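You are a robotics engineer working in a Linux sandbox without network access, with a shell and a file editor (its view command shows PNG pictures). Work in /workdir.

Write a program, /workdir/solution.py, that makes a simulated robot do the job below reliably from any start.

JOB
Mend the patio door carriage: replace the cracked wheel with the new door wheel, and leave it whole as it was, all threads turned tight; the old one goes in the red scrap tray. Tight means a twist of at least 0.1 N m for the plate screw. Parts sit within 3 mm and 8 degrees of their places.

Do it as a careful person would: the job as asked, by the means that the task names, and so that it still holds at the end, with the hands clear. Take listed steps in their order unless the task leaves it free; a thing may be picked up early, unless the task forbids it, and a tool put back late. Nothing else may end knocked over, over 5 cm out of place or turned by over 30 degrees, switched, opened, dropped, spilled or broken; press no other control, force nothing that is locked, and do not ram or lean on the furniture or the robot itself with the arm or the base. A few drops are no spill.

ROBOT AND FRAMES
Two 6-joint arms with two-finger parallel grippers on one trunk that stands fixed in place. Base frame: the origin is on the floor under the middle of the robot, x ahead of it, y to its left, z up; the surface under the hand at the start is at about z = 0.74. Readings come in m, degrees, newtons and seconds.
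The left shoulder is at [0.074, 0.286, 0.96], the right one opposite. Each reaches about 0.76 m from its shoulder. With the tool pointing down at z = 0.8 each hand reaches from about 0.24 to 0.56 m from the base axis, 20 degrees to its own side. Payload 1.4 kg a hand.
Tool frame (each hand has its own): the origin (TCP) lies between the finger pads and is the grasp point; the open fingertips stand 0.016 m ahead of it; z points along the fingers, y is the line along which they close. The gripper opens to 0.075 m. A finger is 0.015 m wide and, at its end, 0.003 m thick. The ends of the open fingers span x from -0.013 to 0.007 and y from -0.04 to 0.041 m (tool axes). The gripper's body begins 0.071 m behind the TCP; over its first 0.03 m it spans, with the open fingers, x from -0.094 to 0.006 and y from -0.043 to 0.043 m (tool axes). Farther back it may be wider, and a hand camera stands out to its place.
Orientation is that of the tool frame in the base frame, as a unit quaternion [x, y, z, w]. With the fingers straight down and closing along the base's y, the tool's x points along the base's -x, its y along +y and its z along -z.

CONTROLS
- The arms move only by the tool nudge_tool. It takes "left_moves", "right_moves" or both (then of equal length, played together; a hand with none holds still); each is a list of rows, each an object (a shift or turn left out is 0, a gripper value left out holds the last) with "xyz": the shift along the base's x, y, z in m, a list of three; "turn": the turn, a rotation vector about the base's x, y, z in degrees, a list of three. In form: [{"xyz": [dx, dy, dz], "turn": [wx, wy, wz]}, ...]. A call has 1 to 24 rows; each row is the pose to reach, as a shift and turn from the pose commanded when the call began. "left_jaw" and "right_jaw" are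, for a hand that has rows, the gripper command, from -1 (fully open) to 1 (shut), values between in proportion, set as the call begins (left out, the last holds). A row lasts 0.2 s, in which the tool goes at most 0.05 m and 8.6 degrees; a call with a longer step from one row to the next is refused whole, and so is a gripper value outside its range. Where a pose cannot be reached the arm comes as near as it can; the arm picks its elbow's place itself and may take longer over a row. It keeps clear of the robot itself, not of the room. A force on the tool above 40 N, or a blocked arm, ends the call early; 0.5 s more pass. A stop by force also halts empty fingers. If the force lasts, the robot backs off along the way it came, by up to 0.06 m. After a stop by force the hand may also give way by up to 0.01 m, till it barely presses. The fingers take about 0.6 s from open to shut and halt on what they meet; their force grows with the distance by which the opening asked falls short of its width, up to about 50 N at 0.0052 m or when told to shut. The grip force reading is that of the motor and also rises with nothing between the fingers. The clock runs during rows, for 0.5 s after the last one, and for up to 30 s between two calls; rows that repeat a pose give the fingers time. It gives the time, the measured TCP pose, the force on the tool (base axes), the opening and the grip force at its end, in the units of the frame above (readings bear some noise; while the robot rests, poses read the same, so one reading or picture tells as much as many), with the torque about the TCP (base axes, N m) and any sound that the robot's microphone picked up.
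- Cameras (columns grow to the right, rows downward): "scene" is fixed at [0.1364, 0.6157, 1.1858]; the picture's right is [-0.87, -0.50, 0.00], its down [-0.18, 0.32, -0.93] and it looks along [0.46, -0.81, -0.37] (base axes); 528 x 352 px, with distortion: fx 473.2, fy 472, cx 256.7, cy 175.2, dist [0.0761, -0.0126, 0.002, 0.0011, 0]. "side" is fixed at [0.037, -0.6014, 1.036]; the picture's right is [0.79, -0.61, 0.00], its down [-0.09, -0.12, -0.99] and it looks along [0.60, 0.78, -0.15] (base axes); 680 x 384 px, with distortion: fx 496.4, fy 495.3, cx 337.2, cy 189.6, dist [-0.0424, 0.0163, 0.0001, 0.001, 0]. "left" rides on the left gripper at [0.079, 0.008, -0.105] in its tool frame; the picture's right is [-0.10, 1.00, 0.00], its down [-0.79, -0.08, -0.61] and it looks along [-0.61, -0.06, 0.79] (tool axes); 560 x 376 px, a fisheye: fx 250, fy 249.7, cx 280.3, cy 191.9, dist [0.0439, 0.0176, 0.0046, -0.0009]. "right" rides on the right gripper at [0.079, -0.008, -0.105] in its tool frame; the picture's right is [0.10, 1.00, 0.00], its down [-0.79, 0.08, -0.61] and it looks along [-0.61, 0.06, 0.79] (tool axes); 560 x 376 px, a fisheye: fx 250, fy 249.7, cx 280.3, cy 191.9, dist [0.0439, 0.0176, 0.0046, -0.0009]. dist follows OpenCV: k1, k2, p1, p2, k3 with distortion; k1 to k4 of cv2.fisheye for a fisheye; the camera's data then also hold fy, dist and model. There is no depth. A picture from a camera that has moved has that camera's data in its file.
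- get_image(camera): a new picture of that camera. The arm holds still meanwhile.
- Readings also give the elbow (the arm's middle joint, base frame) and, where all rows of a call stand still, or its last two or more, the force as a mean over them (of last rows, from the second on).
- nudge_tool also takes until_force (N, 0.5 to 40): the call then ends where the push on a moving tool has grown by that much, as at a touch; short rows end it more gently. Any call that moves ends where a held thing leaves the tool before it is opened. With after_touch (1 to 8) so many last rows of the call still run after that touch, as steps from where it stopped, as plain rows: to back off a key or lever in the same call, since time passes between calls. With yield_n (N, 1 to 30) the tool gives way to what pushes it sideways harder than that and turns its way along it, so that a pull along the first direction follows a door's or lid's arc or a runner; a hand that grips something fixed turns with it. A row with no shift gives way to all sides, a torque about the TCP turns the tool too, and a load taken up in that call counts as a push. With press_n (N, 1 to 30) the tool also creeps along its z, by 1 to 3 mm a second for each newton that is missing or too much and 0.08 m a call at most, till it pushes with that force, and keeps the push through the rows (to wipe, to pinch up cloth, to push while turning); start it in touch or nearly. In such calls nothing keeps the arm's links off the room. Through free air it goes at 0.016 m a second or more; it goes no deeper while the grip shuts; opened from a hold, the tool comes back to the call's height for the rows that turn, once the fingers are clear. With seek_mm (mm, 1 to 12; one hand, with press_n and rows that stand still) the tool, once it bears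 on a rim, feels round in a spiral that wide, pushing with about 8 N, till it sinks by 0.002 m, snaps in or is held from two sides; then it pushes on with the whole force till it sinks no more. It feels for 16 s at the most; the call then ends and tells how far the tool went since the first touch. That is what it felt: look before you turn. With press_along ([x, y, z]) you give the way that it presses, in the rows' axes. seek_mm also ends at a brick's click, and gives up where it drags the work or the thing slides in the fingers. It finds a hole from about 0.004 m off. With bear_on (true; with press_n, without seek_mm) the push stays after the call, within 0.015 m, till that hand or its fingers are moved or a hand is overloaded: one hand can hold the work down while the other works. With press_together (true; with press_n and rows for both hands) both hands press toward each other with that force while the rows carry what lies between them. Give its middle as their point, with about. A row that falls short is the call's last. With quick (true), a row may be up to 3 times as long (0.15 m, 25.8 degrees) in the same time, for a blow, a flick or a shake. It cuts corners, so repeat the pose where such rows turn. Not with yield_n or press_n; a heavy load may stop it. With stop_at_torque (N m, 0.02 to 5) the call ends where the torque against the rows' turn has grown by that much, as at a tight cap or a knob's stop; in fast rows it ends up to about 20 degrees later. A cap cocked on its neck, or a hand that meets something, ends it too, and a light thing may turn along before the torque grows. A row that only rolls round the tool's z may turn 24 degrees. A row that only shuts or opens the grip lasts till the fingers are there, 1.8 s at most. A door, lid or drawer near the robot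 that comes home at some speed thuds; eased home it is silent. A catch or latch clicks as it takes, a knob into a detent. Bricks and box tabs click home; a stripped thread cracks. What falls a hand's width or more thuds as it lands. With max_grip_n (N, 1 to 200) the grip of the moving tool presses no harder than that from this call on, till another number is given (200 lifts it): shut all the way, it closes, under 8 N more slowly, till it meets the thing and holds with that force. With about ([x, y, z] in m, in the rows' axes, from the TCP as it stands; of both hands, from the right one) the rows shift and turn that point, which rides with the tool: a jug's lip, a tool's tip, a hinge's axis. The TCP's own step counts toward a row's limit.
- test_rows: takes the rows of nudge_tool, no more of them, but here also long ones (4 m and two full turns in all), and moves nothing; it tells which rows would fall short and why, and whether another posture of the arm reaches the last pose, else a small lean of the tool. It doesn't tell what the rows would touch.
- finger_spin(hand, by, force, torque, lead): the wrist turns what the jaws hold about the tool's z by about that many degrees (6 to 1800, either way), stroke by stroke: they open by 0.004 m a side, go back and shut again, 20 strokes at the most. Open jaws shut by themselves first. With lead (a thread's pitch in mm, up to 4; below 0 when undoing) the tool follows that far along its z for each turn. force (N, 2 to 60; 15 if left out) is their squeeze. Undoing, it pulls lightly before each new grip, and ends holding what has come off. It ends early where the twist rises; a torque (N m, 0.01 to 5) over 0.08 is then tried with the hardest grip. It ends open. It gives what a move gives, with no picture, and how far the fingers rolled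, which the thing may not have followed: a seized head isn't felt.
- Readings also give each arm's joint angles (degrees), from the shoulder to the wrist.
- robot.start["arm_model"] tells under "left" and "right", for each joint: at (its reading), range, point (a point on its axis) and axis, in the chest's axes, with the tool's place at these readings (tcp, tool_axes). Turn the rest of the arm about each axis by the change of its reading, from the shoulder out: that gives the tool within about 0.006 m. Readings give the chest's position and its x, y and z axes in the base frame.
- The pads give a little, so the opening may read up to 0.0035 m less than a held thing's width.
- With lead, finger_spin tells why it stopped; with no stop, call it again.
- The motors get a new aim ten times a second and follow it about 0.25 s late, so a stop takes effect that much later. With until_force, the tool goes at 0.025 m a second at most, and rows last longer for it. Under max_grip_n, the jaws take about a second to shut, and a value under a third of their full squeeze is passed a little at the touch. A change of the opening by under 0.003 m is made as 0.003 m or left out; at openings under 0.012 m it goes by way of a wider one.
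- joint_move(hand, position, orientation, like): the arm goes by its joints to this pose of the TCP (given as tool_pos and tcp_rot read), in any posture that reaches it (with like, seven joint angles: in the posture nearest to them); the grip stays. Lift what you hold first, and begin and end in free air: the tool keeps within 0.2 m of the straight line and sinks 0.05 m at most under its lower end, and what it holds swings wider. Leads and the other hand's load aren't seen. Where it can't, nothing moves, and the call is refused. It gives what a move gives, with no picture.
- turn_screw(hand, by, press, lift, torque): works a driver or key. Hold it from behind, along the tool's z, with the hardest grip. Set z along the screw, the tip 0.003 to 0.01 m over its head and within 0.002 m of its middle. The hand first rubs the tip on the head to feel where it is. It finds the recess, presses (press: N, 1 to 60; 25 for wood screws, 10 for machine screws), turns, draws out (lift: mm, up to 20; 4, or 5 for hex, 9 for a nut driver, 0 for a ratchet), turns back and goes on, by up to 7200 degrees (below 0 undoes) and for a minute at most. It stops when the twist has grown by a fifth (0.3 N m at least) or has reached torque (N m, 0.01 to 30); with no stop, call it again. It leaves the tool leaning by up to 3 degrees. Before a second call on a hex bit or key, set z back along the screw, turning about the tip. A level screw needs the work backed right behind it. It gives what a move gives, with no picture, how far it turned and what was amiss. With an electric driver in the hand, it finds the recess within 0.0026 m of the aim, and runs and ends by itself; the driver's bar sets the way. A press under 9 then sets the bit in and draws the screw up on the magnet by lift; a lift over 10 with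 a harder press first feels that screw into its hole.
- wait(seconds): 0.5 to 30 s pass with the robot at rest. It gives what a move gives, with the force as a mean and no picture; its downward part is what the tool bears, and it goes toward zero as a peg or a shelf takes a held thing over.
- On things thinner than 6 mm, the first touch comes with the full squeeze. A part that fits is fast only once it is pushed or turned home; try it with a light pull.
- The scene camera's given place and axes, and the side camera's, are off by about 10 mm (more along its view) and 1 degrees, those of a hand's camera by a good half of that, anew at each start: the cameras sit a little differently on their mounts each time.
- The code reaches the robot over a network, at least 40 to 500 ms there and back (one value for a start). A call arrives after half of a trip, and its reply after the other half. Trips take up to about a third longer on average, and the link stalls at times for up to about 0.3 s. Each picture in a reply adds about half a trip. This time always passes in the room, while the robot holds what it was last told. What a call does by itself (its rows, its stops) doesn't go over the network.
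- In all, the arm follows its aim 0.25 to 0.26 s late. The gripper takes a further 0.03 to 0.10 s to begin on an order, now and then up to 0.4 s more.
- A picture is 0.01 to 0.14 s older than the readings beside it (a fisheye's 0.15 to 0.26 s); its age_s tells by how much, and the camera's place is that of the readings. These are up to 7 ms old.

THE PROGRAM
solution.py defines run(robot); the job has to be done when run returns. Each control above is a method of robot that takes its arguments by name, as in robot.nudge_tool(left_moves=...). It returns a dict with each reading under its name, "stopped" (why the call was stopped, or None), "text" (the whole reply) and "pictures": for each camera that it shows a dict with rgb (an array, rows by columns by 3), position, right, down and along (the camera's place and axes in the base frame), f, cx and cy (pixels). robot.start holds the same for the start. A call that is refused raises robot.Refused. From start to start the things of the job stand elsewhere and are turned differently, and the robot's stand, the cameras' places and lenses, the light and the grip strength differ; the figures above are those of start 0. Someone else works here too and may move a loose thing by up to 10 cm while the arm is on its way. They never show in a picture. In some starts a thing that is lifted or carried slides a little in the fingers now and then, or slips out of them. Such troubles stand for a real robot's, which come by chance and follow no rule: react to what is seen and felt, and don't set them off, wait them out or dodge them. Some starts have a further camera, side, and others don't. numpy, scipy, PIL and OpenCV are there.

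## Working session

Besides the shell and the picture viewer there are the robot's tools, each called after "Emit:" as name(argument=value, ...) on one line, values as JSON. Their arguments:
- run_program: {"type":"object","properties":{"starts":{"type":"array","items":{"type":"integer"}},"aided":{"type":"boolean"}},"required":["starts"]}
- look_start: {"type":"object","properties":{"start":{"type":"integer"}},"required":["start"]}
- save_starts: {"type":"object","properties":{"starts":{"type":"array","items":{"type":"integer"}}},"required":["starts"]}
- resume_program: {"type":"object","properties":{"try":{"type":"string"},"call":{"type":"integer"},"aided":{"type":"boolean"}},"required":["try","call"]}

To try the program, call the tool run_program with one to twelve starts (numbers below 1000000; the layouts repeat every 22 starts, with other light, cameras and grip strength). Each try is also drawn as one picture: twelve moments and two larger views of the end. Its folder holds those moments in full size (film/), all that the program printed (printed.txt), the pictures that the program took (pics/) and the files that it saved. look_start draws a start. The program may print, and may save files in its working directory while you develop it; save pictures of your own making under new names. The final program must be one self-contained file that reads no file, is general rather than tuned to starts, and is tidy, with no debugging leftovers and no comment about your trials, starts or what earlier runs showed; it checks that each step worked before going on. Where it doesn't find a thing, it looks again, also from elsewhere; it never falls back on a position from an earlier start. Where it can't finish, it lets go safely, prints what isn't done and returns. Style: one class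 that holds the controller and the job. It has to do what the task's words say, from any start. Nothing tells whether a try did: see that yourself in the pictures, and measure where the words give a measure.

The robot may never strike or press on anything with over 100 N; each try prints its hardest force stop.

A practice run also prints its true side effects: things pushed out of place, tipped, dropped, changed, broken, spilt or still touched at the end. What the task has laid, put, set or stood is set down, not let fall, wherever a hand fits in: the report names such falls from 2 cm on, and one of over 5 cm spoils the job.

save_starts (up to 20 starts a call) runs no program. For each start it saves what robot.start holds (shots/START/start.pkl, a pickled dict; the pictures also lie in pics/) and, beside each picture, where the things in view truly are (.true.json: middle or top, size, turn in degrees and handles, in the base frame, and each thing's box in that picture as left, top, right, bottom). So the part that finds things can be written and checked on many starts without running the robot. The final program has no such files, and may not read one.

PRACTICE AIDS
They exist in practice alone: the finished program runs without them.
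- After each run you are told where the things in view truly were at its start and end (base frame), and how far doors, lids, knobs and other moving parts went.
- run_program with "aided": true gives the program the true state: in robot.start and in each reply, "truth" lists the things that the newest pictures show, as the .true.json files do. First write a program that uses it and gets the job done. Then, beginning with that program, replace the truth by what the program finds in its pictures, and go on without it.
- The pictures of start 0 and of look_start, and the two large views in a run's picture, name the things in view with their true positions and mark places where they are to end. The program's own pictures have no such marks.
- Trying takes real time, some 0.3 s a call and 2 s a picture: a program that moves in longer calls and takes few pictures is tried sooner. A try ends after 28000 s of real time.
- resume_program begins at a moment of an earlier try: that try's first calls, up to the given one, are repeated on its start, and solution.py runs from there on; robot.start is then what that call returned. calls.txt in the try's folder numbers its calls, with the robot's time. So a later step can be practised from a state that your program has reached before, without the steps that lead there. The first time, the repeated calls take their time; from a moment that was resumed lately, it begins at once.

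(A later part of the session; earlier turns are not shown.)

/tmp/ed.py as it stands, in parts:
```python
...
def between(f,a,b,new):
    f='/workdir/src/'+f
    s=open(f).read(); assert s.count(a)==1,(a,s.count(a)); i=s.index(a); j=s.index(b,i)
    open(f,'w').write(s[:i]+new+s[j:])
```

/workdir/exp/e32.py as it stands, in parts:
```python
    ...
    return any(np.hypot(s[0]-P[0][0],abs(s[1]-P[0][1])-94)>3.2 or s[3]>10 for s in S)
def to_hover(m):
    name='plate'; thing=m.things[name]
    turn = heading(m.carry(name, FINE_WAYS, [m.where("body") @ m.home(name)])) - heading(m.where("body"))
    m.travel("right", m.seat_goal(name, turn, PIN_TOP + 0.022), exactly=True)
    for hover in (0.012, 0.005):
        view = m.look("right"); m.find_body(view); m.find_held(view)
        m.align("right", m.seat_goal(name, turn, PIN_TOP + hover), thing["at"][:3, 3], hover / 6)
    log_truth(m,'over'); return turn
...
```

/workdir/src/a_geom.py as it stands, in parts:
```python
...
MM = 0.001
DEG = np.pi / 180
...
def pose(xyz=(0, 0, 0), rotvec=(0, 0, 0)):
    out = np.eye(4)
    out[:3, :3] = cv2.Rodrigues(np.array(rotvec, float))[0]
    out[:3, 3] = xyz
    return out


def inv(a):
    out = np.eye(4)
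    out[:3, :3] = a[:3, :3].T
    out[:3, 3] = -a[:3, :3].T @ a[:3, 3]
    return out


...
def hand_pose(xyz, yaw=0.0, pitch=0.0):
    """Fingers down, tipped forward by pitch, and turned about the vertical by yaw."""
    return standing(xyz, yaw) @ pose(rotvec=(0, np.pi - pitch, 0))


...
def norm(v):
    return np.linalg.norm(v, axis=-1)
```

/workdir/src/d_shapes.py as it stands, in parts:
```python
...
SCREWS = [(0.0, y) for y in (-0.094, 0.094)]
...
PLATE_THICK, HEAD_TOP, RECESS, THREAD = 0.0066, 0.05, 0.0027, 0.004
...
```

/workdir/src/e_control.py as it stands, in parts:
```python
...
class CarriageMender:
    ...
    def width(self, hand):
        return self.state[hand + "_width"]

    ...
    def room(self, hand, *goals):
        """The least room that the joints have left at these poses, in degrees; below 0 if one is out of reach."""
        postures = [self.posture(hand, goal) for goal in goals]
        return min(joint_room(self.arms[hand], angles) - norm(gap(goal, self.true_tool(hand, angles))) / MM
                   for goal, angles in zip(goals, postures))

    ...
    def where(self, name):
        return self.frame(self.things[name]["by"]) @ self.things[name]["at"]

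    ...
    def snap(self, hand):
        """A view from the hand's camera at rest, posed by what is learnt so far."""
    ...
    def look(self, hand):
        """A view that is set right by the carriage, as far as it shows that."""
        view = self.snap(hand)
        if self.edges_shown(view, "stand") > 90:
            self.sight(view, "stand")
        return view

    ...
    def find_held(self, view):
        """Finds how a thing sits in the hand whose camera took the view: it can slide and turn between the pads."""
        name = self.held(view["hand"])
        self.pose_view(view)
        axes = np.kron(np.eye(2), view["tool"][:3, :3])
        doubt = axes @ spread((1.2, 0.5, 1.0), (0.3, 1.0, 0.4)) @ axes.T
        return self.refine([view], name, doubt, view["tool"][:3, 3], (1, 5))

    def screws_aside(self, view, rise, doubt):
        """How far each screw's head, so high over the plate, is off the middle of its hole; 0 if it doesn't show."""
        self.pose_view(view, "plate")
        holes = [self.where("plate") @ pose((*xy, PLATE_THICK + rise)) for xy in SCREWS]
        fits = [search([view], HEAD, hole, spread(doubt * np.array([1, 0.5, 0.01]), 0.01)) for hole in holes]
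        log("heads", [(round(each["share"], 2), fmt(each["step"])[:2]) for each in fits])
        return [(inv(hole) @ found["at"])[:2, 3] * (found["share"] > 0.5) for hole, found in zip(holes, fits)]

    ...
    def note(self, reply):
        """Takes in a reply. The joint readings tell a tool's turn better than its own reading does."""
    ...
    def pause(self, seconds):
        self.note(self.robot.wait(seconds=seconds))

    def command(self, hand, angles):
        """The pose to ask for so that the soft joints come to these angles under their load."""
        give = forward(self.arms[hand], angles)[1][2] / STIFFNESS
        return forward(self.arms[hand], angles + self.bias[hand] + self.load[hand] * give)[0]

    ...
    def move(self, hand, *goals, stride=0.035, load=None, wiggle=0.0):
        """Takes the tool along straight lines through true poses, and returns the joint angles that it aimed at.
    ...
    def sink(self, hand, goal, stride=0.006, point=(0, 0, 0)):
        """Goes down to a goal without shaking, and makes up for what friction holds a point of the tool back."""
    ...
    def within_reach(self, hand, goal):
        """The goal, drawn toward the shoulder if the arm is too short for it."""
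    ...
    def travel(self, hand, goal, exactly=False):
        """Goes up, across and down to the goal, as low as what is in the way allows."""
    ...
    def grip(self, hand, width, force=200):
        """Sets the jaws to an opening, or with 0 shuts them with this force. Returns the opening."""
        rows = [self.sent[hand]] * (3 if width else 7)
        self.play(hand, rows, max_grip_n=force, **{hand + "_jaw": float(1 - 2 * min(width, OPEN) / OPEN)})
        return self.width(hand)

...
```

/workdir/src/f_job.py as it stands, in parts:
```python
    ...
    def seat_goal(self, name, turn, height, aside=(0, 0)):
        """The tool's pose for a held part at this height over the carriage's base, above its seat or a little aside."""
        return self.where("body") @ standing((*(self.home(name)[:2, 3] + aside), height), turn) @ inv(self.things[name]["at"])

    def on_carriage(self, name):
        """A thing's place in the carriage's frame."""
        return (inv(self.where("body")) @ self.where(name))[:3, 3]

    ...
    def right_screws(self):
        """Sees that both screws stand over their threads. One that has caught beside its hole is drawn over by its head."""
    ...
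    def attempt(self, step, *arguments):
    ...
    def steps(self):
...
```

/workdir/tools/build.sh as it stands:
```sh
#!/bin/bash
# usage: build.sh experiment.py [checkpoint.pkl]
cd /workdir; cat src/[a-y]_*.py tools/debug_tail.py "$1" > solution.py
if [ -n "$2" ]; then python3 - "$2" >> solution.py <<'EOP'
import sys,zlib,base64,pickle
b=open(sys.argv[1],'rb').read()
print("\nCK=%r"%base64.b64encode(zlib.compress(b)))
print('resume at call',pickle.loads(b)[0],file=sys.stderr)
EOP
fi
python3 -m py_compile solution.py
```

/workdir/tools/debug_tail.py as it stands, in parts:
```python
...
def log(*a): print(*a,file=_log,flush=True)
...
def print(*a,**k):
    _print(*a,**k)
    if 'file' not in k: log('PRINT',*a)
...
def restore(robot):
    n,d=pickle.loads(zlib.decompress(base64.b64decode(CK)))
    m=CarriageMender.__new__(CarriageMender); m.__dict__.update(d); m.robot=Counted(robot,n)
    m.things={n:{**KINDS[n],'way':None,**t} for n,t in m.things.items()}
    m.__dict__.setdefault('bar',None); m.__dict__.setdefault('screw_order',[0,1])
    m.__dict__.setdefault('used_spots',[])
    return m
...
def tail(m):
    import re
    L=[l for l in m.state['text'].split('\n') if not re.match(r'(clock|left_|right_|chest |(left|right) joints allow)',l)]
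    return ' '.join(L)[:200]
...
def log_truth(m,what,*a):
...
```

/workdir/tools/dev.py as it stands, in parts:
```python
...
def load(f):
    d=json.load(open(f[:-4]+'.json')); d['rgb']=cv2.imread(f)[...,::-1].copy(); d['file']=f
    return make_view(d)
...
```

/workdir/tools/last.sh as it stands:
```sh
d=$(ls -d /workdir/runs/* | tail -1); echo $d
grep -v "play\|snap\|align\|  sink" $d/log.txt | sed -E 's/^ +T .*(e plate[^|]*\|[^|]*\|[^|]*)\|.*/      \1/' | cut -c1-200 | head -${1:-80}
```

```bash
cd /workdir && cat tools/ed.py; grep -v "play\|snap\|align" runs/062_*/log.txt | cut -c1-260 | head -60
```

```text
def sub(f,a,b,n=1):
    f='/workdir/src/'+f
    s=open(f).read(); assert s.count(a)>=1,(f,a)
    assert n!=1 or s.count(a)==1,(f,a,s.count(a))
    open(f,'w').write(s.replace(a,b))
def between(f,a,b,new):
    f='/workdir/src/'+f
    s=open(f).read(); assert s.count(a)==1,(a,s.count(a)); i=s.index(a); j=s.index(b,i)
    open(f,'w').write(s[:i]+new+s[j:])
TT start 318 [ 0.3  0.  40.7] [[0, -1, 51, 1]] [[0, 94, 46, 0], [5, -91, 47, 1]] 
TT lifted 320 [-0.1  1.3 42.3] [[0, 0, 52, 1]] [[0, 94, 46, 0], [4, -90, 48, 1]] 
TT plain 321 [-0.2  1.  39.2] [[0, 0, 50, 1]] [[0, 94, 46, 0], [4, -91, 47, 1]] 
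TT released 323 [-0.   0.  38.2] [[0, 0, 48, 0]] [[0, 94, 46, 0], [4, -90, 46, 0]] 
TT up 324 [-0.   0.  38.2] [[0, 0, 48, 0]] [[0, 94, 46, 0], [3, -90, 47, 1]] 
travel right [ 0.4949 -0.1125  0.8559] lift 0 least 43 3
sight right stand 0.82 602 [-0.5, 1.7, 0.6, 0.0, 0.1, 0.2] 9.3
heads [(0.7, [4.7, 3.5]), (0.63, [-0.2, 0.2])]
travel right [ 0.5195 -0.2022  0.8151] lift 0 least 34 3
   sink [0.7, -0.6, -1.9, -0.4, -0.2, -0.0]
   sink [0.9, 0.1, -0.3, -0.1, -0.4, 0.0]
>> at the screw  
      T r wheel [-7, 39, 24] 0 | r wheel [-7, -40, 24] 0 | e plate [0, 0, 48] 0 | e screw [0, 94, 46] 0 | e screw [3, -90, 47] 1 | d wheel [132, 148, 12] 0 | ge body [0, 0, 27] 0 | r shaft [108, -201, 6] 12046.2 | l block [109, -201, 35] 0 | bar [115, -201, 10
>> pinched the screw 0.0099  
      T r wheel [-6, 40, 24] 0 | r wheel [-6, -40, 24] 0 | e plate [1, 0, 48] 0 | e screw [0, 94, 46] 0 | e screw [0, -94, 48] 1 | d wheel [132, 148, 12] 0 | ge body [0, 0, 27] 0 | r shaft [108, -201, 6] 12046.2 | l block [109, -201, 35] 0 | bar [115, -201, 10
>> drew the screw  
      T r wheel [-6, 40, 24] 0 | r wheel [-6, -40, 24] 0 | e plate [1, 0, 48] 0 | e screw [0, 94, 46] 0 | e screw [-1, -94, 48] 3 | d wheel [132, 148, 12] 0 | ge body [0, 0, 27] 0 | r shaft [108, -201, 6] 12046.2 | l block [109, -201, 35] 0 | bar [115, -201, 1
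>> let go  
      T r wheel [-6, 40, 24] 0 | r wheel [-6, -40, 24] 0 | e plate [1, 0, 48] 0 | e screw [0, 94, 46] 0 | e screw [-4, -94, 49] 62 | d wheel [132, 148, 12] 0 | ge body [0, 0, 27] 0 | r shaft [108, -201, 6] 12046.2 | l block [109, -201, 35] 0 | bar [115, -201, 
PRINT Trying again: a screw stood beside its hole.
travel right [ 0.4949 -0.1125  0.8559] lift 0 least 36 3
sight right stand 0.75 545 [-0.2, -0.4, 0.2, -0.0, 0.3, -0.0] 4.9
heads [(0.62, [-9.5, -0.4]), (0.65, [0.5, -0.4])]
travel right [ 0.5053 -0.2061  0.8151] lift 0 least 38 3
   sink [0.2, -0.9, -1.8, -0.2, 0.1, 0.0]
   sink [0.8, -0.5, -0.0, -0.2, -0.0, 0.1]
>> at the screw  
      T r wheel [-6, 40, 24] 0 | r wheel [-6, -40, 24] 0 | e plate [1, 0, 48] 0 | e screw [0, 94, 46] 0 | e screw [-4, -94, 49] 62 | d wheel [132, 148, 12] 0 | ge body [0, 0, 27] 0 | r shaft [108, -201, 6] 12046.2 | l block [109, -201, 35] 0 | bar [115, -201, 
>> pinched the screw 0.0103  
      T r wheel [-6, 40, 24] 0 | r wheel [-6, -40, 24] 0 | e plate [1, 0, 48] 0 | e screw [0, 94, 46] 0 | e screw [-4, -94, 49] 62 | d wheel [132, 148, 12] 0 | ge body [0, 0, 27] 0 | r shaft [108, -201, 6] 12046.2 | l block [109, -201, 35] 0 | bar [115, -201, 
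>> drew the screw  
      T r wheel [-6, 40, 24] 0 | r wheel [-6, -40, 24] 0 | e plate [1, 0, 48] 0 | e screw [0, 94, 46] 0 | e screw [-2, -94, 50] 60 | d wheel [132, 148, 12] 0 | ge body [0, 0, 27] 0 | r shaft [108, -201, 6] 12046.2 | l block [109, -201, 35] 0 | bar [115, -201, 
>> let go  
      T r wheel [-6, 40, 24] 0 | r wheel [-6, -40, 24] 0 | e plate [1, 0, 48] 0 | e screw [0, 94, 46] 0 | e screw [-3, -93, 49] 63 | d wheel [132, 148, 12] 0 | ge body [0, 0, 27] 0 | r shaft [108, -201, 6] 12046.2 | l block [109, -201, 35] 0 | bar [115, -201, 
PRINT Trying again: a screw stood beside its hole.
travel right [ 0.4949 -0.1125  0.8559] lift 0 least 38 3
sight right stand 0.69 504 [-0.2, -0.0, 0.3, -0.0, 0.2, -0.0] 3.7
heads [(0.71, [-8.5, 1.1]), (0.61, [0.3, 0.7])]
travel right [ 0.5063 -0.2046  0.8151] lift 0 least 40 3
   sink [-0.9, 0.3, -1.5, -0.2, 0.1, 0.2]
   sink [-0.1, 0.1, 0.2, -0.0, 0.2, 0.0]
>> at the screw  
      T r wheel [-6, 40, 24] 0 | r wheel [-6, -40, 24] 0 | e plate [1, 0, 48] 0 | e screw [0, 94, 46] 0 | e screw [-3, -93, 49] 63 | d wheel [132, 148, 12] 0 | ge body [0, 0, 27] 0 | r shaft [108, -201, 6] 12046.2 | l block [109, -201, 35] 0 | bar [115, -201, 
>> pinched the screw 0.0099  
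      T r wheel [-6, 40, 24] 0 | r wheel [-6, -40, 24] 0 | e plate [1, 0, 48] 0 | e screw [0, 94, 46] 0 | e screw [-3, -93, 49] 63 | d wheel [132, 148, 12] 0 | ge body [0, 0, 27] 0 | r shaft [108, -201, 6] 12046.2 | l block [109, -201, 35] 0 | bar [115, -201, 
>> drew the screw  
      T r wheel [-6, 40, 24] 0 | r wheel [-6, -40, 24] 0 | e plate [1, 0, 48] 0 | e screw [0, 94, 46] 0 | e screw [6, -93, 52] 63 | d wheel [132, 148, 12] 0 | ge body [0, 0, 27] 0 | r shaft [108, -201, 6] 12046.2 | l block [109, -201, 35] 0 | bar [115, -201, 1
>> let go  
      T r wheel [-6, 40, 24] 0 | r wheel [-6, -40, 24] 0 | e plate [1, 0, 48] 0 | e screw [0, 94, 46] 0 | e screw [8, -94, 49] 82 | d wheel [132, 148, 12] 0 | ge body [0, 0, 27] 0 | r shaft [108, -201, 6] 12046.2 | l block [109, -201, 35] 0 | bar [115, -201, 1
PRINT Trying again: a screw stood beside its hole.
travel right [ 0.4949 -0.1125  0.8559] lift 0 least 38 3
sight right stand 0.7 508 [-0.3, 0.2, 0.2, -0.0, 0.2, 0.0] 2.7
heads [(0.56, [0.1, 2.6]), (0.75, [-0.1, 0.4])]
travel right [ 0.5149 -0.2031  0.8151] lift 0 least 38 3
   sink [-1.3, -0.2, -4.4, -0.0, 0.3, 0.1]
   sink [-0.5, -0.5, -1.1, -0.0, 0.2, 0.1]
   sink [1.7, -0.1, 1.3, 0.0, -0.0, 0.1]
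>> at the screw  
      T r wheel [-6, 40, 24] 0 | r wheel [-6, -40, 24] 0 | e plate [1, 0, 48] 0 | e screw [0, 94, 46] 0 | e screw [8, -94, 49] 82 | d wheel [132, 148, 12] 0 | ge body [0, 0, 27] 0 | r shaft [108, -201, 6] 12046.2 | l block [109, -201, 35] 0 | bar [115, -201, 1
>> pinched the screw 0.0099  
```

```bash
cd /workdir && python3 - <<'EOF'
exec(open('tools/ed.py').read())
between('f_job.py','    def right_screws(self):','    # ------------------------------------------------------------ the driver','''    def right_screws(self):
        """Sees that both screws stand over their threads. One that has caught beside its hole is set in by its head."""
        def goal(xy, height, pitch):
            return self.where("plate") @ hand_pose((*xy, PLATE_THICK + height), 0, pitch * DEG) @ pose((0, 0, -0.016))

        for _ in range(4):
            self.travel("right", self.within_reach("right", goal((0, 0), 0, 15) @ pose((0, 0, -0.06))))
            asides = self.screws_aside(self.look("right"), THREAD, 7)
            hole, aside = max(zip(SCREWS, asides), key=lambda each: norm(each[1]))
            if norm(aside) < 2.5 * MM:
                return
            head = hole + aside * (1, 0.5)
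            pitch = max(range(10, 41, 5), key=lambda each: min(self.room("right", goal(head, 0, each)), 4))
            self.grip("right", 0.03)
            self.travel("right", goal(head, 0.016, pitch), exactly=True)
            self.sink("right", goal(head, 0.004, pitch))
            log_truth(self, "at the screw")
            self.grip("right", 0, 6)
            log_truth(self, "pinched the screw", self.width("right"))
            self.move("right", goal(hole, 0.002, pitch), stride=0.003, load=-1.0)
            log_truth(self, "drew the screw")
            self.move("right", goal(hole, 0, pitch), stride=0.003, load=-2.0, wiggle=0.3)
            log_truth(self, "pressed the screw")
            self.grip("right", 0.02)
            self.load["right"] = 0.0
            log_truth(self, "let go")

''')
EOF
cat > exp/e33.py <<'EOF'
def screws(m):
    o=m.body_truth
    S=sorted([np.round((np.array(t['centre'])-o)/MM).astype(int).tolist()+[t.get('tilt')] for t in m.robot.truth if t['name']=='plate screw'],key=lambda s:-s[1])
    P=[np.round((np.array(t['centre'])-o)/MM).astype(int).tolist()+[t.get('tilt')] for t in m.robot.truth if t['name']=='side plate']
    return P,S
def T(m,tag):
    log('TT',tag,m.robot.n,np.round(m.on_carriage('plate')/MM,1),*screws(m),tail(m))
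def bad(m):
    P,S=screws(m)
    return any(np.hypot(s[0]-P[0][0],abs(s[1]-P[0][1])-94)>3.2 or s[3]>10 for s in S)
def run(robot):
    m=restore(robot); st=m.steps(); rng=np.random.default_rng(SEED); real=m.screws_aside
    def fake(view,rise,doubt):
        out=real(view,rise,doubt)
        return out if rise else [o+m.err for o in out]
    m.screws_aside=fake
    _ck=checkpoint
    try:
        for k in range(COUNT):
            a=rng.uniform(0,2*np.pi); m.err=np.array([np.cos(a),np.sin(a)])*ERR*MM
            log('##### 9 fit the plate',k,m.err/MM); m.attempt(*st[9][1:]); T(m,'fitted'); was=bad(m)
            m.attempt(*st[10][1:]); T(m,'righted'); log('SUM',k,was,bad(m))
            if bad(m): break
            m.used_spots=[]; log('##### 4 off'); m.attempt(*st[4][1:])
    except Exception: print(traceback.format_exc()[-600:])
SEED=1; COUNT=12; ERR=2.0
EOF
tools/build.sh exp/e32.py runs/041_start40/ck_hover.pkl
```

```text
resume at call 252
```

Emit:
resume_program(try="runs/055_start40", call=318, aided=true)

```text
start 40: the program ran to its end; ended at 886 s after 45 calls; force stops 0; side effects: bog cover is still touched; picture: runs/063_start40/film.png
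truly, at the start (base frame, m): door wheel middle [0.374, -0.301, 0.748], turned 32.0 degrees; door wheel middle [0.484, -0.19, 0.764], turned -90.0 degrees; side plate middle [0.49, -0.15, 0.788], turned -90.0 degrees; plate screw middle [0.49, -0.056, 0.782], turned -90.0 degrees; plate screw middle [0.49, -0.244, 0.782], turned -90.0 degrees; cracked wheel middle [0.484, -0.11, 0.764], turned -90.0 degrees; red scrap tray top [0.621, -0.002, 0.744], turned -3.0 degrees; electric cross screwdriver middle [0.597, -0.351, 0.899], turned -83.0 degrees; carriage body middle [0.49, -0.15, 0.767], turned -90.0 degrees; way bar (green end pushed in: it drives in; red: o middle [0.593, -0.352, 0.848], slid to 0.005 (shut -0.005, open 0.005); electric cross screwdriver shaft middle [0.598, -0.351, 0.795], turned to -0.0 degrees (shut 0.0, open 360.0); tool block middle [0.598, -0.351, 0.775], turned -83.0 degrees; scrap tray middle [0.621, -0.002, 0.754], turned -93.0 degrees
truly, at the end (base frame, m): door wheel middle [0.483, -0.111, 0.764], turned 40.0 degrees; door wheel middle [0.483, -0.191, 0.764], turned -90.0 degrees; side plate middle [0.49, -0.151, 0.788], turned -91.0 degrees; plate screw middle [0.49, -0.056, 0.786], turned 61.0 degrees; plate screw middle [0.5, -0.245, 0.79], turned 98.0 degrees; cracked wheel middle [0.622, -0.002, 0.752], turned -73.0 degrees; red scrap tray top [0.621, -0.002, 0.744], turned -3.0 degrees; carriage body middle [0.49, -0.15, 0.767], turned -90.0 degrees; electric cross screwdriver shaft middle [0.599, -0.351, 0.795], turned to 12046.2 degrees (shut 0.0, open 360.0); tool block middle [0.599, -0.351, 0.775], turned -82.0 degrees; way bar (green end pushed in: it drives in; red: o middle [0.605, -0.351, 0.848], slid to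 -0.005 (shut -0.005, open 0.005); electric cross screwdriver middle [0.601, -0.351, 0.899], turned -83.0 degrees; scrap tray middle [0.621, -0.002, 0.754], turned -93.0 degrees; leaflet middle [0.806, -0.099, 0.873], turned -92.0 degrees
truly, parts that move: way bar (green end pushed in: it drives in; red: o slides from -5 (shut) to 5 (open) mm: 5 at the start, -5 to 5 on the way, -5 at the end; electric cross screwdriver shaft turns from 0 (shut) to 360 (open) degrees: -0 at the start, -0 to 12046.2 on the way, 12046.2 at the end
```

```bash
cd /workdir && tools/last.sh 70
```

```text
/workdir/runs/063_start40
TT start 318 [ 0.3  0.  40.7] [[0, -1, 51, 1]] [[0, 94, 46, 0], [5, -91, 47, 1]] 
TT lifted 320 [-0.   1.3 42.3] [[0, 0, 52, 1]] [[0, 94, 46, 0], [5, -90, 48, 1]] 
TT plain 321 [-0.2  1.  39.2] [[0, 0, 50, 1]] [[0, 94, 46, 0], [4, -91, 47, 1]] 
TT released 323 [-0.   0.  38.2] [[0, 0, 48, 0]] [[0, 94, 46, 0], [4, -90, 47, 0]] 
TT up 324 [-0.   0.  38.2] [[0, 0, 48, 0]] [[0, 94, 46, 0], [3, -90, 47, 1]] 
travel right [ 0.4936 -0.1125  0.8582] lift 0 least 45 3
sight right stand 0.82 599 [-0.4, 1.7, 0.5, 0.1, 0.0, 0.2] 9.0
heads [(0.52, [7.9, 2.3]), (0.6, [-0.4, 0.8])]
travel right [ 0.5227 -0.2043  0.8166] lift 0 least 34 3
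>> at the screw  
      e plate [0, 0, 48] 0 | e screw [0, 94, 46] 0 | e screw [3, -90, 47] 1 
>> pinched the screw 0.0103  
      e plate [0, -1, 48] 0 | e screw [0, 94, 46] 0 | e screw [6, -91, 48] 7 
>> drew the screw  
      e plate [0, 0, 48] 0 | e screw [0, 94, 46] 0 | e screw [9, -91, 49] 6 
>> pressed the screw  
      e plate [0, -1, 48] 0 | e screw [0, 94, 46] 0 | e screw [8, -92, 51] 13 
>> let go  
      e plate [0, -1, 48] 0 | e screw [0, 94, 46] 0 | e screw [11, -92, 50] 76 
travel right [ 0.4936 -0.1125  0.8582] lift 0 least 36 3
sight right stand 0.76 558 [0.1, -0.8, -0.2, 0.1, 0.0, -0.0] 6.1
heads [(0.72, [5.7, 4.4]), (0.66, [0.9, -0.2])]
travel right [ 0.5206 -0.2033  0.8166] lift 0 least 36 3
>> at the screw  
      e plate [0, -1, 48] 0 | e screw [0, 94, 46] 0 | e screw [11, -92, 50] 76 
>> pinched the screw 0.0103  
      e plate [0, -1, 48] 0 | e screw [0, 94, 46] 0 | e screw [13, -94, 50] 76 
>> drew the screw  
      e plate [0, -1, 48] 0 | e screw [0, 94, 46] 0 | e screw [12, -94, 50] 77 
>> pressed the screw  
      e plate [0, -1, 48] 0 | e screw [0, 94, 46] 0 | e screw [12, -94, 50] 77 
>> let go  
      e plate [0, -1, 48] 0 | e screw [0, 94, 46] 0 | e screw [12, -94, 50] 76 
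travel right [ 0.4936 -0.1125  0.8582] lift 0 least 36 3
sight right stand 0.77 566 [-0.2, -0.0, -0.0, 0.1, -0.0, 0.1] 1.4
heads [(0.57, [3.8, 3.6]), (0.68, [0.1, 0.7])]
travel right [ 0.5187 -0.2038  0.8166] lift 0 least 36 3
>> at the screw  
      e plate [0, -1, 48] 0 | e screw [0, 94, 46] 0 | e screw [12, -94, 50] 76 
>> pinched the screw 0.0103  
      e plate [0, -1, 48] 0 | e screw [0, 94, 46] 0 | e screw [13, -95, 50] 75 
>> drew the screw  
      e plate [0, -1, 48] 0 | e screw [0, 94, 46] 0 | e screw [13, -95, 50] 76 
>> pressed the screw  
      e plate [0, -1, 48] 0 | e screw [0, 94, 46] 0 | e screw [12, -95, 50] 77 
>> let go  
      e plate [0, -1, 48] 0 | e screw [0, 94, 46] 0 | e screw [12, -94, 50] 76 
travel right [ 0.4936 -0.1125  0.8582] lift 0 least 35 3
sight right stand 0.76 564 [0.0, -0.1, 0.1, 0.1, -0.0, 0.1] 0.8
heads [(0.7, [6.5, 1.6]), (0.58, [0.4, -0.0])]
travel right [ 0.5214 -0.2047  0.8166] lift 0 least 34 3
>> at the screw  
      e plate [0, -1, 48] 0 | e screw [0, 94, 46] 0 | e screw [12, -94, 50] 76 
>> pinched the screw 0.0103  
      e plate [0, -1, 48] 0 | e screw [0, 94, 46] 0 | e screw [13, -95, 50] 75 
>> drew the screw  
      e plate [0, -1, 48] 0 | e screw [0, 94, 46] 0 | e screw [10, -96, 50] 75 
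>> pressed the screw  
      e plate [0, -1, 48] 0 | e screw [0, 94, 46] 0 | e screw [10, -96, 50] 75 
>> let go  
      e plate [0, -1, 48] 0 | e screw [0, 94, 46] 0 | e screw [10, -95, 50] 76 
>> end  
      e plate [0, -1, 48] 0 | e screw [0, 94, 46] 0 | e screw [10, -95, 50] 76 
```

```bash
cd /workdir && awk '/##### 9/{f=1} f' runs/058_start47/log.txt | grep -v "play\|snap\|align\|  sink\|travel\|sight\|^body\|refine" | sed -E 's/^ +T .*(e plate[^|]*\|[^|]*\|[^|]*)\|.*/      \1/' | cut -c1-170 | head -120
```

```text
##### 9 fit the plate
plan plate ('right', 10)
>> at the plate [-0.4, -0.2, 0.3, -0.1, -0.1, -0.0]  
      e plate [-126, -11, 9] 0 | e screw [-125, 84, 8] 0 | e screw [-125, -104, 8] 0 
>> lifted plate [-1.4, -0.7, -3.0, -0.2, 0.5, 0.0]  plate@[-127.7, -11.9, 22.1] 
      e plate [-127, -12, 31] 1 | e screw [-127, 83, 24] 1 | e screw [-126, -105, 25] 1 
>> over the pin  plate@[0.9, -0.0, 50.6] 
      e plate [1, 0, 60] 0 | e screw [2, 96, 53] 0 | e screw [2, -92, 54] 0 
>> seeking  plate@[-0.0, 0.1, 42.5] 
      e plate [1, 1, 52] 0 | e screw [4, 98, 47] 1 | e screw [5, -90, 47] 0 
>> seeking  plate@[-0.1, 0.1, 42.6] 
      e plate [0, 1, 52] 1 | e screw [4, 98, 47] 1 | e screw [6, -90, 47] 1 
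>> seeking  plate@[0.3, 0.2, 42.4] 
      e plate [1, 1, 52] 1 | e screw [6, 98, 47] 1 | e screw [5, -90, 47] 0 
>> pushed [0.8, -0.1, -0.5]  plate@[0.3, 0.1, 42.1] 
      e plate [1, 1, 52] 1 | e screw [7, 98, 47] 1 | e screw [5, -90, 47] 1 
>> pushed [-0.1, 0.2, 2.0]  plate@[-0.4, 0.5, 39.6] 
      e plate [0, 0, 50] 2 | e screw [6, 98, 47] 0 | e screw [6, -90, 47] 1 
>> pushed [0.7, 0.3, 0.7]  plate@[-0.6, -0.4, 38.0] 
      e plate [0, 0, 49] 3 | e screw [6, 97, 47] 1 | e screw [7, -91, 47] 0 
>> seated plate [0.1, -0.0, 0.0, -0.0, -0.4, -0.0]  
      e plate [1, 0, 48] 0 | e screw [8, 97, 48] 7 | e screw [5, -91, 47] 1 
=== checkpoint 10 call 321 clock 715.2 cpu 76
##### 10 tighten the plate's screws
faces [1. 0. 0. 0.]
>> stowed -1  
      e plate [1, 0, 48] 0 | e screw [14, 97, 49] 5 | e screw [0, -94, 46] 0 
faces [1. 0. 0. 0.]
>> lifted driver  driver@[139.8, -249.9, 89.3] 
      e plate [1, 0, 48] 0 | e screw [16, 98, 50] 3 | e screw [0, -94, 46] 0 
bar 0.0 1.0
>> at the bar  driver@[-76.1, 142.9, 139.7] 
      e plate [1, 0, 48] 0 | e screw [15, 98, 50] 3 | e screw [0, -94, 46] 0 
>> pinched 0.0597  driver@[-76.8, 143.3, 139.9] 
      e plate [1, 0, 48] 0 | e screw [15, 98, 50] 3 | e screw [0, -94, 46] 0 
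bar 0.0 1.0
>> at the bar  driver@[-76.2, 144.0, 139.6] 
      e plate [1, 0, 48] 0 | e screw [15, 98, 50] 3 | e screw [0, -94, 46] 0 
>> pinched 0.0495  driver@[-74.6, 143.2, 139.5] heard: click
      e plate [1, 0, 48] 0 | e screw [15, 98, 50] 3 | e screw [0, -94, 46] 0 
bar 1.0 0.0
>> watched  driver@[5.1, -93.4, 65.4] 
      e plate [1, 0, 48] 0 | e screw [15, 98, 50] 3 | e screw [0, -94, 46] 0 
>> watched  driver@[1.0, -94.2, 57.6] 
      e plate [1, 0, 48] 0 | e screw [15, 98, 50] 3 | e screw [0, -94, 46] 0 
>> over the screw  driver@[1.0, -94.2, 57.6] 
      e plate [1, 0, 48] 0 | e screw [15, 98, 50] 3 | e screw [0, -94, 46] 0 
>> down  driver@[0.4, -93.4, 53.0] 
      e plate [1, 0, 48] 0 | e screw [15, 98, 50] 3 | e screw [0, -94, 46] 0 
>> rubbed  driver@[3.5, -92.3, 52.5] 
      e plate [1, 0, 48] 0 | e screw [16, 98, 50] 3 | e screw [0, -94, 46] 0 
>> set in  driver@[4.0, -93.4, 52.7] 
      e plate [1, 0, 48] 0 | e screw [15, 98, 50] 4 | e screw [0, -94, 46] 0 
>> watched  driver@[4.1, -92.7, 52.8] 
      e plate [1, 0, 48] 0 | e screw [16, 98, 51] 4 | e screw [0, -94, 46] 0 
PRINT Trying again: the bit missed the recess.
>> watched  driver@[1.9, 95.9, 66.4] 
      e plate [1, 0, 48] 0 | e screw [14, 98, 50] 5 | e screw [0, -94, 46] 0 
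>> watched  driver@[1.5, 95.0, 57.9] 
      e plate [1, 0, 48] 0 | e screw [14, 98, 50] 5 | e screw [0, -94, 46] 0 
>> watched  driver@[1.9, 94.8, 58.9] 
      e plate [1, 0, 48] 0 | e screw [14, 98, 50] 5 | e screw [0, -94, 46] 0 
>> watched  driver@[1.2, 94.4, 57.0] 
      e plate [1, 0, 48] 0 | e screw [14, 98, 50] 5 | e screw [0, -94, 46] 0 
>> over the screw  driver@[-0.6, 94.2, 57.9] 
      e plate [1, 0, 48] 0 | e screw [14, 98, 50] 5 | e screw [0, -94, 46] 0 
>> down  driver@[-0.1, 94.2, 53.0] 
      e plate [1, 0, 48] 0 | e screw [14, 98, 50] 5 | e screw [0, -94, 46] 0 
>> rubbed  driver@[0.3, 94.7, 50.8] 
      e plate [1, 0, 48] 0 | e screw [14, 98, 50] 5 | e screw [0, -94, 46] 0 
>> set in  driver@[-8.3, 88.6, 44.8] 
      e plate [1, 0, 48] 0 | e screw [14, 98, 50] 5 | e screw [0, -94, 46] 0 
>> watched  driver@[-7.5, 88.3, 44.6] 
      e plate [1, 0, 48] 0 | e screw [15, 98, 50] 4 | e screw [0, -94, 46] 0 
PRINT Trying again: the bit missed the recess.
>> watched  driver@[1.7, -94.4, 67.4] 
      e plate [1, 0, 48] 0 | e screw [16, 98, 50] 5 | e screw [0, -94, 46] 0 
>> watched  driver@[0.5, -95.1, 58.0] 
      e plate [1, 0, 48] 0 | e screw [16, 98, 50] 5 | e screw [0, -94, 46] 0 
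>> watched  driver@[0.9, -93.7, 57.1] 
      e plate [1, 0, 48] 0 | e screw [16, 98, 50] 5 | e screw [0, -94, 46] 0 
>> over the screw  driver@[0.9, -93.7, 57.1] 
      e plate [1, 0, 48] 0 | e screw [16, 98, 50] 5 | e screw [0, -94, 46] 0 
>> down  driver@[-0.6, -93.6, 53.1] 
      e plate [1, 0, 48] 0 | e screw [16, 98, 50] 5 | e screw [0, -94, 46] 0 
>> rubbed  driver@[-1.3, -93.8, 51.2] 
      e plate [1, 0, 48] 0 | e screw [17, 98, 51] 6 | e screw [0, -94, 46] 0 
>> set in  driver@[-1.7, -94.7, 51.0] 
      e plate [1, 0, 48] 0 | e screw [17, 98, 50] 5 | e screw [0, -94, 46] 0 
>> watched  driver@[-1.0, -93.9, 51.1] 
      e plate [1, 0, 48] 0 | e screw [18, 98, 50] 5 | e screw [0, -94, 46] 0 
>> running [0.05, -0.06, -0.01] [0.2, 0.2, 10.4]  driver@[-1.2, -93.5, 50.8] 
      e plate [1, 0, 48] 0 | e screw [18, 98, 51] 6 | e screw [0, -94, 45] 0 
>> running [0.01, -0.14, 0.0] [0.5, 0.8, 8.8]  driver@[-1.3, -93.5, 49.2] 
      e plate [1, 0, 48] 0 | e screw [19, 98, 49] 6 | e screw [0, -94, 43] 0 
>> running [0.03, -0.22, 0.04] [1.4, 0.3, 7.5]  driver@[-1.4, -93.2, 47.6] 
      e plate [1, 0, 48] 0 | e screw [19, 98, 50] 5 | e screw [0, -94, 42] 0 
>> running [0.11, -0.15, 0.19] [0.4, 0.3, 8.2]  driver@[-1.4, -93.3, 46.6] 
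      e plate [1, 0, 48] 0 | e screw [20, 98, 50] 5 | e screw [0, -94, 42] 0 
>> running [-0.02, -0.05, 0.21] [1.3, -0.8, 9.4]  driver@[-1.6, -93.7, 46.5] heard: click
      e plate [1, 0, 48] 0 | e screw [22, 100, 54] 4 | e screw [0, -94, 42] 0 
>> watched  driver@[-1.5, -93.9, 45.9] 
      e plate [1, 0, 48] 0 | e screw [21, 100, 54] 0 | e screw [0, -94, 42] 0 
>> eased [-1.5  0.1 -1.4] True False True  driver@[-1.5, -93.9, 45.9] 
      e plate [1, 0, 48] 0 | e screw [21, 100, 54] 0 | e screw [0, -94, 42] 0 
>> drawn 4 [-0.05, 0.02, -0.01] [0.0, -0.3, -2.3]  driver@[-1.4, -93.6, 52.3] 
      e plate [1, 0, 48] 0 | e screw [21, 100, 54] 0 | e screw [0, -94, 42] 0 
>> off the screw  driver@[-0.8, -94.4, 75.1] 
      e plate [1, 0, 48] 0 | e screw [21, 100, 54] 0 | e screw [0, -94, 42] 0 
>> watched  driver@[4.5, 96.6, 67.1] 
      e plate [1, 0, 48] 0 | e screw [21, 100, 54] 0 | e screw [0, -94, 42] 0 
>> watched  driver@[0.9, 94.5, 57.9] 
      e plate [1, 0, 48] 0 | e screw [21, 100, 54] 0 | e screw [0, -94, 42] 0 
>> watched  driver@[0.6, 94.4, 59.1] 
      e plate [1, 0, 48] 0 | e screw [21, 100, 54] 0 | e screw [0, -94, 42] 0 
>> over the screw  driver@[0.6, 94.4, 59.1] 
      e plate [1, 0, 48] 0 | e screw [21, 100, 54] 0 | e screw [0, -94, 42] 0 
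>> down  driver@[-0.1, 93.6, 51.4] 
      e plate [1, 0, 48] 0 | e screw [21, 100, 54] 0 | e screw [0, -94, 42] 0 
>> rubbed  driver@[0.5, 94.5, 50.3] 
```

```bash
cd /workdir && cat tools/seat_stats.py; python3 tools/seat_stats.py | tail -70
```

```text
import glob,re,sys
for f in sorted(glob.glob('runs/0[2-9]*/log.txt')):
    L=open(f).read().split('\n'); on=False; out=[]
    for i,l in enumerate(L):
        if l.startswith('#####'): on='fit the plate' in l
        if on and re.match(r'>> (over the pin|seeking|pushed|seated)',l) and i+1<len(L) and L[i+1].startswith('      T'):
            s=re.findall(r'e screw (\[[^]]*\] \S+)',L[i+1]); p=re.findall(r'e plate (\[[^]]*\] \S+)',L[i+1])
            out.append(l.split()[1][:4]+' P'+''.join(p)+' S'+' '.join(s))
    if out: print(f[5:-8]); [print('    ',o) for o in out]
     seek P[0, -1, 48] 0 S[0, 94, 46] 0 [0, -94, 46] 0
     push P[0, -1, 48] 0 S[0, 94, 46] 0 [0, -94, 46] 0
     push P[0, -1, 48] 0 S[0, 94, 46] 0 [0, -94, 46] 0
     seat P[0, -1, 48] 0 S[0, 94, 46] 0 [0, -94, 46] 0
058_start54
     over P[0, 0, 60] 0 S[1, 95, 55] 0 [1, -92, 54] 0
     seek P[-1, -1, 48] 0 S[0, 94, 46] 0 [0, -94, 46] 0
     push P[-1, -1, 48] 0 S[0, 94, 46] 0 [0, -94, 46] 0
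     seat P[-1, -1, 48] 0 S[0, 94, 46] 0 [0, -94, 46] 0
060_start47
     over P[0, -1, 58] 0 S[1, 94, 51] 0 [1, -94, 52] 0
     seek P[-1, -1, 48] 0 S[0, 94, 46] 0 [0, -94, 46] 0
     push P[-1, -1, 48] 0 S[0, 94, 46] 0 [0, -94, 46] 0
     seat P[0, -1, 48] 0 S[0, 94, 46] 0 [0, -94, 46] 0
     over P[0, -2, 58] 0 S[1, 93, 52] 0 [1, -95, 53] 0
     seek P[0, -1, 48] 0 S[0, 94, 46] 0 [0, -94, 46] 0
     push P[0, -1, 48] 0 S[0, 94, 46] 0 [0, -94, 46] 0
     push P[0, -1, 48] 0 S[0, 94, 46] 0 [0, -94, 46] 0
     push P[0, -1, 48] 0 S[0, 94, 46] 0 [0, -94, 46] 0
     push P[0, -1, 48] 0 S[0, 94, 46] 0 [0, -94, 46] 0
     seat P[0, -1, 48] 0 S[0, 94, 46] 0 [0, -94, 46] 0
     over P[-1, -1, 60] 0 S[1, 94, 54] 0 [0, -93, 54] 0
     seek P[-1, -1, 48] 0 S[0, 94, 46] 0 [0, -94, 46] 0
     push P[-1, -1, 48] 0 S[0, 94, 46] 0 [0, -94, 46] 0
     seat P[-1, -1, 48] 0 S[0, 94, 46] 0 [0, -94, 46] 0
     over P[0, -1, 59] 0 S[0, 92, 53] 0 [0, -96, 54] 0
     seek P[-1, -1, 48] 0 S[0, 94, 46] 0 [0, -94, 46] 0
     push P[-1, -1, 48] 0 S[0, 94, 46] 0 [0, -94, 46] 0
     seat P[-1, -1, 48] 0 S[0, 94, 46] 0 [0, -94, 46] 0
     over P[-1, -1, 59] 0 S[-1, 94, 52] 0 [0, -94, 53] 0
     seek P[-1, -1, 48] 0 S[0, 94, 46] 0 [0, -94, 46] 0
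     push P[-1, -1, 48] 0 S[0, 94, 46] 0 [0, -94, 46] 0
     push P[0, 0, 48] 0 S[0, 94, 46] 0 [0, -94, 46] 0
     seat P[0, 0, 48] 0 S[0, 94, 46] 0 [0, -94, 46] 0
     over P[-1, -1, 60] 0 S[0, 94, 54] 0 [0, -94, 54] 0
     seek P[-1, -1, 48] 0 S[0, 94, 46] 0 [0, -94, 46] 0
     push P[-1, -1, 48] 0 S[0, 94, 46] 0 [0, -94, 46] 0
     seat P[-1, -1, 48] 0 S[0, 94, 46] 0 [0, -94, 46] 0
     over P[-1, -1, 58] 0 S[0, 94, 52] 0 [0, -94, 52] 0
     seek P[0, -1, 48] 0 S[0, 94, 46] 0 [0, -94, 46] 0
     push P[0, -1, 48] 0 S[0, 94, 46] 0 [0, -94, 46] 0
     seat P[0, -1, 48] 0 S[0, 94, 46] 0 [0, -94, 46] 0
     over P[-1, -1, 59] 0 S[0, 94, 52] 0 [0, -94, 53] 0
     seek P[-1, 0, 48] 0 S[0, 94, 46] 0 [0, -94, 46] 0
     push P[-1, 0, 48] 0 S[0, 94, 46] 0 [0, -94, 46] 0
     push P[0, 0, 48] 0 S[0, 94, 46] 0 [0, -94, 46] 0
     seat P[0, 0, 48] 0 S[0, 94, 46] 0 [0, -94, 46] 0
     over P[-1, -1, 59] 0 S[0, 94, 53] 0 [0, -94, 53] 0
     seek P[-1, -1, 48] 0 S[0, 94, 46] 0 [0, -94, 46] 0
     push P[-1, -1, 48] 0 S[0, 94, 46] 0 [0, -94, 46] 0
     seat P[-1, -1, 48] 0 S[0, 94, 46] 0 [0, -94, 46] 0
     over P[-1, -2, 58] 0 S[-1, 92, 52] 0 [-1, -96, 53] 0
     seek P[-1, -1, 48] 0 S[0, 94, 46] 0 [0, -94, 46] 0
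     push P[-1, -1, 48] 0 S[0, 94, 46] 0 [0, -94, 46] 0
     seat P[-1, -1, 48] 0 S[0, 94, 46] 0 [0, -94, 46] 0
     over P[-1, -1, 60] 0 S[0, 94, 54] 0 [0, -94, 54] 0
     seek P[-1, -1, 48] 0 S[0, 94, 46] 0 [0, -94, 46] 0
     push P[-1, -1, 48] 0 S[0, 94, 46] 0 [0, -94, 46] 0
     seat P[-1, -1, 48] 0 S[0, 94, 46] 0 [0, -94, 46] 0
     over P[-1, -1, 58] 0 S[-1, 92, 52] 0 [-1, -95, 52] 0
     seek P[-1, -1, 48] 0 S[0, 94, 46] 0 [0, -94, 46] 0
     push P[-1, -1, 48] 0 S[0, 94, 46] 0 [0, -94, 46] 0
     seat P[-1, -1, 48] 0 S[0, 94, 46] 0 [0, -94, 46] 0
     over P[0, -2, 60] 0 S[1, 92, 54] 0 [0, -96, 54] 0
     seek P[0, 0, 51] 1 S[4, 90, 47] 1 [0, -94, 46] 0
     push P[0, 0, 50] 1 S[5, 90, 47] 3 [0, -94, 46] 0
     push P[0, 0, 50] 1 S[5, 90, 47] 1 [0, -94, 46] 0
     push P[0, -1, 49] 1 S[5, 90, 47] 1 [0, -94, 46] 0
     push P[0, -1, 48] 0 S[5, 90, 47] 2 [0, -94, 46] 0
     seat P[0, 0, 48] 0 S[8, 90, 47] 3 [0, -94, 46] 0
```

```bash
cd /workdir && python3 - <<'EOF'
s=open('exp/e32.py').read()
i=s.index('def to_hover')
s=s[:i]+'''
def run(robot):
    m=restore(robot); m.note(robot.start); m.sent['right']=m.command('right',m.angles['right']); m.robot.n=318
    name='plate'; weight=2.7; at=lambda h:m.seat_goal(name,m.turn,h*MM)
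    def rel(tag):
        P=[t for t in m.robot.truth if t['name']=='side plate']
        T(m,tag)
        view=m.snap('right'); m.find_held(view); log('   aside',np.round(np.array(m.screws_aside(view,0,7))/MM,1).tolist())
    T(m,'start')
    m.move("right", at(70), stride=0.004, load=weight); rel('lifted')
    P=m.where('plate')
    try:
      for tilt in (15,30,40):
        g=P@pose(rotvec=(0,-tilt*DEG,0))@inv(m.things['plate']['at'])
        m.move('right',g); rel('tilted %d'%tilt)
        m.move('right',g,wiggle=1.0); rel('wiggled')
        m.pause(3); rel('waited')
      m.move('right',at(70)); rel('level')
    except Exception: print(traceback.format_exc()[-600:])
'''
open('exp/e34.py','w').write(s)
EOF
tools/build.sh exp/e34.py runs/041_start40/ck_hover.pkl
```

```text
resume at call 252
```

Emit:
resume_program(try="runs/055_start40", call=318, aided=true)

```text
start 40: the program ran to its end; ended at 819 s after 22 calls; force stops 0; side effects: bog cover is still touched; picture: runs/064_start40/film.png
truly, at the start (base frame, m): door wheel middle [0.374, -0.301, 0.748], turned 32.0 degrees; door wheel middle [0.484, -0.19, 0.764], turned -90.0 degrees; side plate middle [0.49, -0.15, 0.788], turned -90.0 degrees; plate screw middle [0.49, -0.056, 0.782], turned -90.0 degrees; plate screw middle [0.49, -0.244, 0.782], turned -90.0 degrees; cracked wheel middle [0.484, -0.11, 0.764], turned -90.0 degrees; red scrap tray top [0.621, -0.002, 0.744], turned -3.0 degrees; electric cross screwdriver middle [0.597, -0.351, 0.899], turned -83.0 degrees; carriage body middle [0.49, -0.15, 0.767], turned -90.0 degrees; way bar (green end pushed in: it drives in; red: o middle [0.593, -0.352, 0.848], slid to 0.005 (shut -0.005, open 0.005);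 electric cross screwdriver shaft middle [0.598, -0.351, 0.795], turned to -0.0 degrees (shut 0.0, open 360.0); tool block middle [0.598, -0.351, 0.775], turned -83.0 degrees; scrap tray middle [0.621, -0.002, 0.754], turned -93.0 degrees
truly, at the end (base frame, m): door wheel middle [0.483, -0.111, 0.764], turned 41.0 degrees; spacer ring middle [0.484, -0.111, 0.775], turned -90.0 degrees; door wheel middle [0.483, -0.19, 0.764], turned -90.0 degrees; spacer ring middle [0.483, -0.19, 0.775], turned -90.0 degrees; side plate middle [0.489, -0.148, 0.817], turned -90.0 degrees; plate screw middle [0.488, -0.053, 0.812], turned 56.0 degrees; plate screw middle [0.494, -0.238, 0.811], turned 143.0 degrees; cracked wheel middle [0.622, -0.002, 0.752], turned -73.0 degrees; red scrap tray top [0.621, -0.002, 0.744], turned -3.0 degrees; carriage body middle [0.49, -0.15, 0.767], turned -90.0 degrees; scrap tray middle [0.621, -0.002, 0.754], turned -93.0 degrees; way bar (green end pushed in: it drives in; red: o middle [0.605, -0.351, 0.848], slid to -0.005 (shut -0.005, open 0.005); electric cross screwdriver shaft middle [0.599, -0.351, 0.795], turned to 12046.2 degrees (shut 0.0, open 360.0); tool block middle [0.599, -0.351, 0.775], turned -82.0 degrees; electric cross screwdriver middle [0.601, -0.351, 0.899], turned -83.0 degrees; leaflet middle [0.806, -0.099, 0.873], turned -92.0 degrees
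truly, parts that move: way bar (green end pushed in: it drives in; red: o slides from -5 (shut) to 5 (open) mm: 5 at the start, -5 to 5 on the way, -5 at the end; electric cross screwdriver shaft turns from 0 (shut) to 360 (open) degrees: -0 at the start, -0 to 12046.2 on the way, 12046.2 at the end
```

```bash
cd /workdir && tools/last.sh 70
```

```text
/workdir/runs/064_start40
TT start 318 [ 0.3  0.  40.7] [[0, -1, 51, 1]] [[0, 94, 46, 0], [5, -91, 47, 1]] 
TT lifted 319 [-3.1 -0.6 61.3] [[-3, -1, 71, 1]] [[-2, 94, 63, 1], [2, -92, 66, 0]] 
refine plate 1 0.84 211 [-0.2, -0.1, 0.4, -0.7, -0.2, 0.4] 1
heads [(0.66, [4.2, 3.6]), (0.81, [1.0, 0.7])]
   aside [[4.4, 3.3], [1.0, 0.6]]
TT tilted 15 321 [-4.7 -0.6 56.5] [[-6, -2, 65, 14]] [[-3, 93, 59, 14], [0, -92, 61, 14]] 
refine plate 1 0.87 218 [0.1, 0.1, -0.1, -0.2, -0.1, -0.2] 1
heads [(0.66, [5.8, 2.7]), (0.75, [1.4, 1.4])]
   aside [[5.8, 2.4], [1.5, 1.4]]
TT wiggled 323 [-5.  -0.8 57.8] [[-7, 0, 67, 14]] [[-4, 95, 61, 14], [-1, -91, 62, 14]] 
refine plate 1 0.83 210 [0.0, 0.1, -0.0, -0.1, -0.0, -0.1] 1
heads [(0.6, [6.6, 2.8]), (0.72, [1.3, 1.4])]
   aside [[6.5, 2.5], [1.3, 1.4]]
TT waited 325 [-5.  -0.8 57.8] [[-7, 0, 67, 14]] [[-4, 95, 61, 14], [-2, -91, 62, 13]] 
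refine plate 1 0.85 214 [0.0, 0.0, -0.0, -0.0, 0.0, -0.0] 1
heads [(0.59, [6.6, 2.5]), (0.71, [1.3, 1.4])]
   aside [[6.5, 2.2], [1.4, 1.4]]
TT tilted 30 327 [-5.7 -2.3 57.1] [[-9, -3, 65, 28]] [[-7, 92, 59, 28], [-3, -93, 61, 29]] 
refine plate 1 0.83 208 [-0.0, 0.0, -0.0, -0.0, 0.3, -0.0] 1
heads [(0.58, [12.4, 0.0]), (0.69, [-2.1, 0.2])]
   aside [[10.9, -0.6], [-1.8, 0.3]]
TT wiggled 329 [-5.  -0.7 58. ] [[-9, 1, 66, 29]] [[-8, 95, 60, 29], [-2, -90, 63, 28]] 
refine plate 1 0.83 209 [-0.0, 0.0, 0.0, 0.0, -0.0, 0.0] 1
heads [(0.66, [12.2, 0.2]), (0.67, [-2.0, 0.3])]
   aside [[10.7, -0.5], [-1.8, 0.4]]
TT waited 331 [-4.9 -0.7 58.1] [[-9, 0, 66, 29]] [[-8, 95, 60, 29], [-1, -90, 64, 29]] 
refine plate 1 0.83 208 [0.0, 0.0, -0.0, -0.0, 0.1, -0.0] 1
heads [(0.62, [16.8, -0.9]), (0.68, [-1.9, 0.3])]
   aside [[14.7, -1.8], [-1.7, 0.4]]
TT tilted 40 333 [-4.9 -1.1 55.1] [[-10, -1, 62, 39]] [[-7, 93, 56, 39], [-2, -92, 61, 39]] 
refine plate 1 0.82 206 [-0.0, 0.0, -0.0, 0.0, -0.4, -0.0] 1
heads [(0.37, [3.5, 0.8]), (0.65, [-3.6, -0.9])]
   aside [[0.0, 0.0], [-2.8, -0.7]]
TT wiggled 335 [-4.1 -0.2 57.7] [[-10, 1, 64, 39]] [[-8, 96, 59, 39], [0, -89, 64, 39]] 
refine plate 1 0.84 211 [0.0, 0.0, -0.0, -0.0, -0.1, 0.0] 1
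heads [(0.31, [7.4, 3.0]), (0.64, [-3.5, -0.9])]
   aside [[0.0, 0.0], [-2.7, -0.7]]
TT waited 337 [-4.1 -0.3 57.7] [[-10, 1, 64, 39]] [[-8, 96, 59, 39], [1, -89, 65, 39]] 
refine plate 1 0.83 208 [-0.0, -0.0, -0.0, 0.0, -0.0, -0.0] 1
heads [(0.34, [2.3, 1.4]), (0.63, [-3.6, -0.9])]
   aside [[0.0, 0.0], [-2.8, -0.7]]
TT level 339 [-1.4  1.4 67.1] [[-1, 2, 77, 0]] [[-2, 97, 72, 0], [4, -89, 71, 0]] 
refine plate 1 0.84 210 [0.0, -0.0, 0.1, 0.0, 0.1, 0.0] 1
heads [(0.68, [6.1, 3.8]), (0.71, [-1.3, 1.0])]
   aside [[6.2, 3.5], [-1.3, 1.1]]
```

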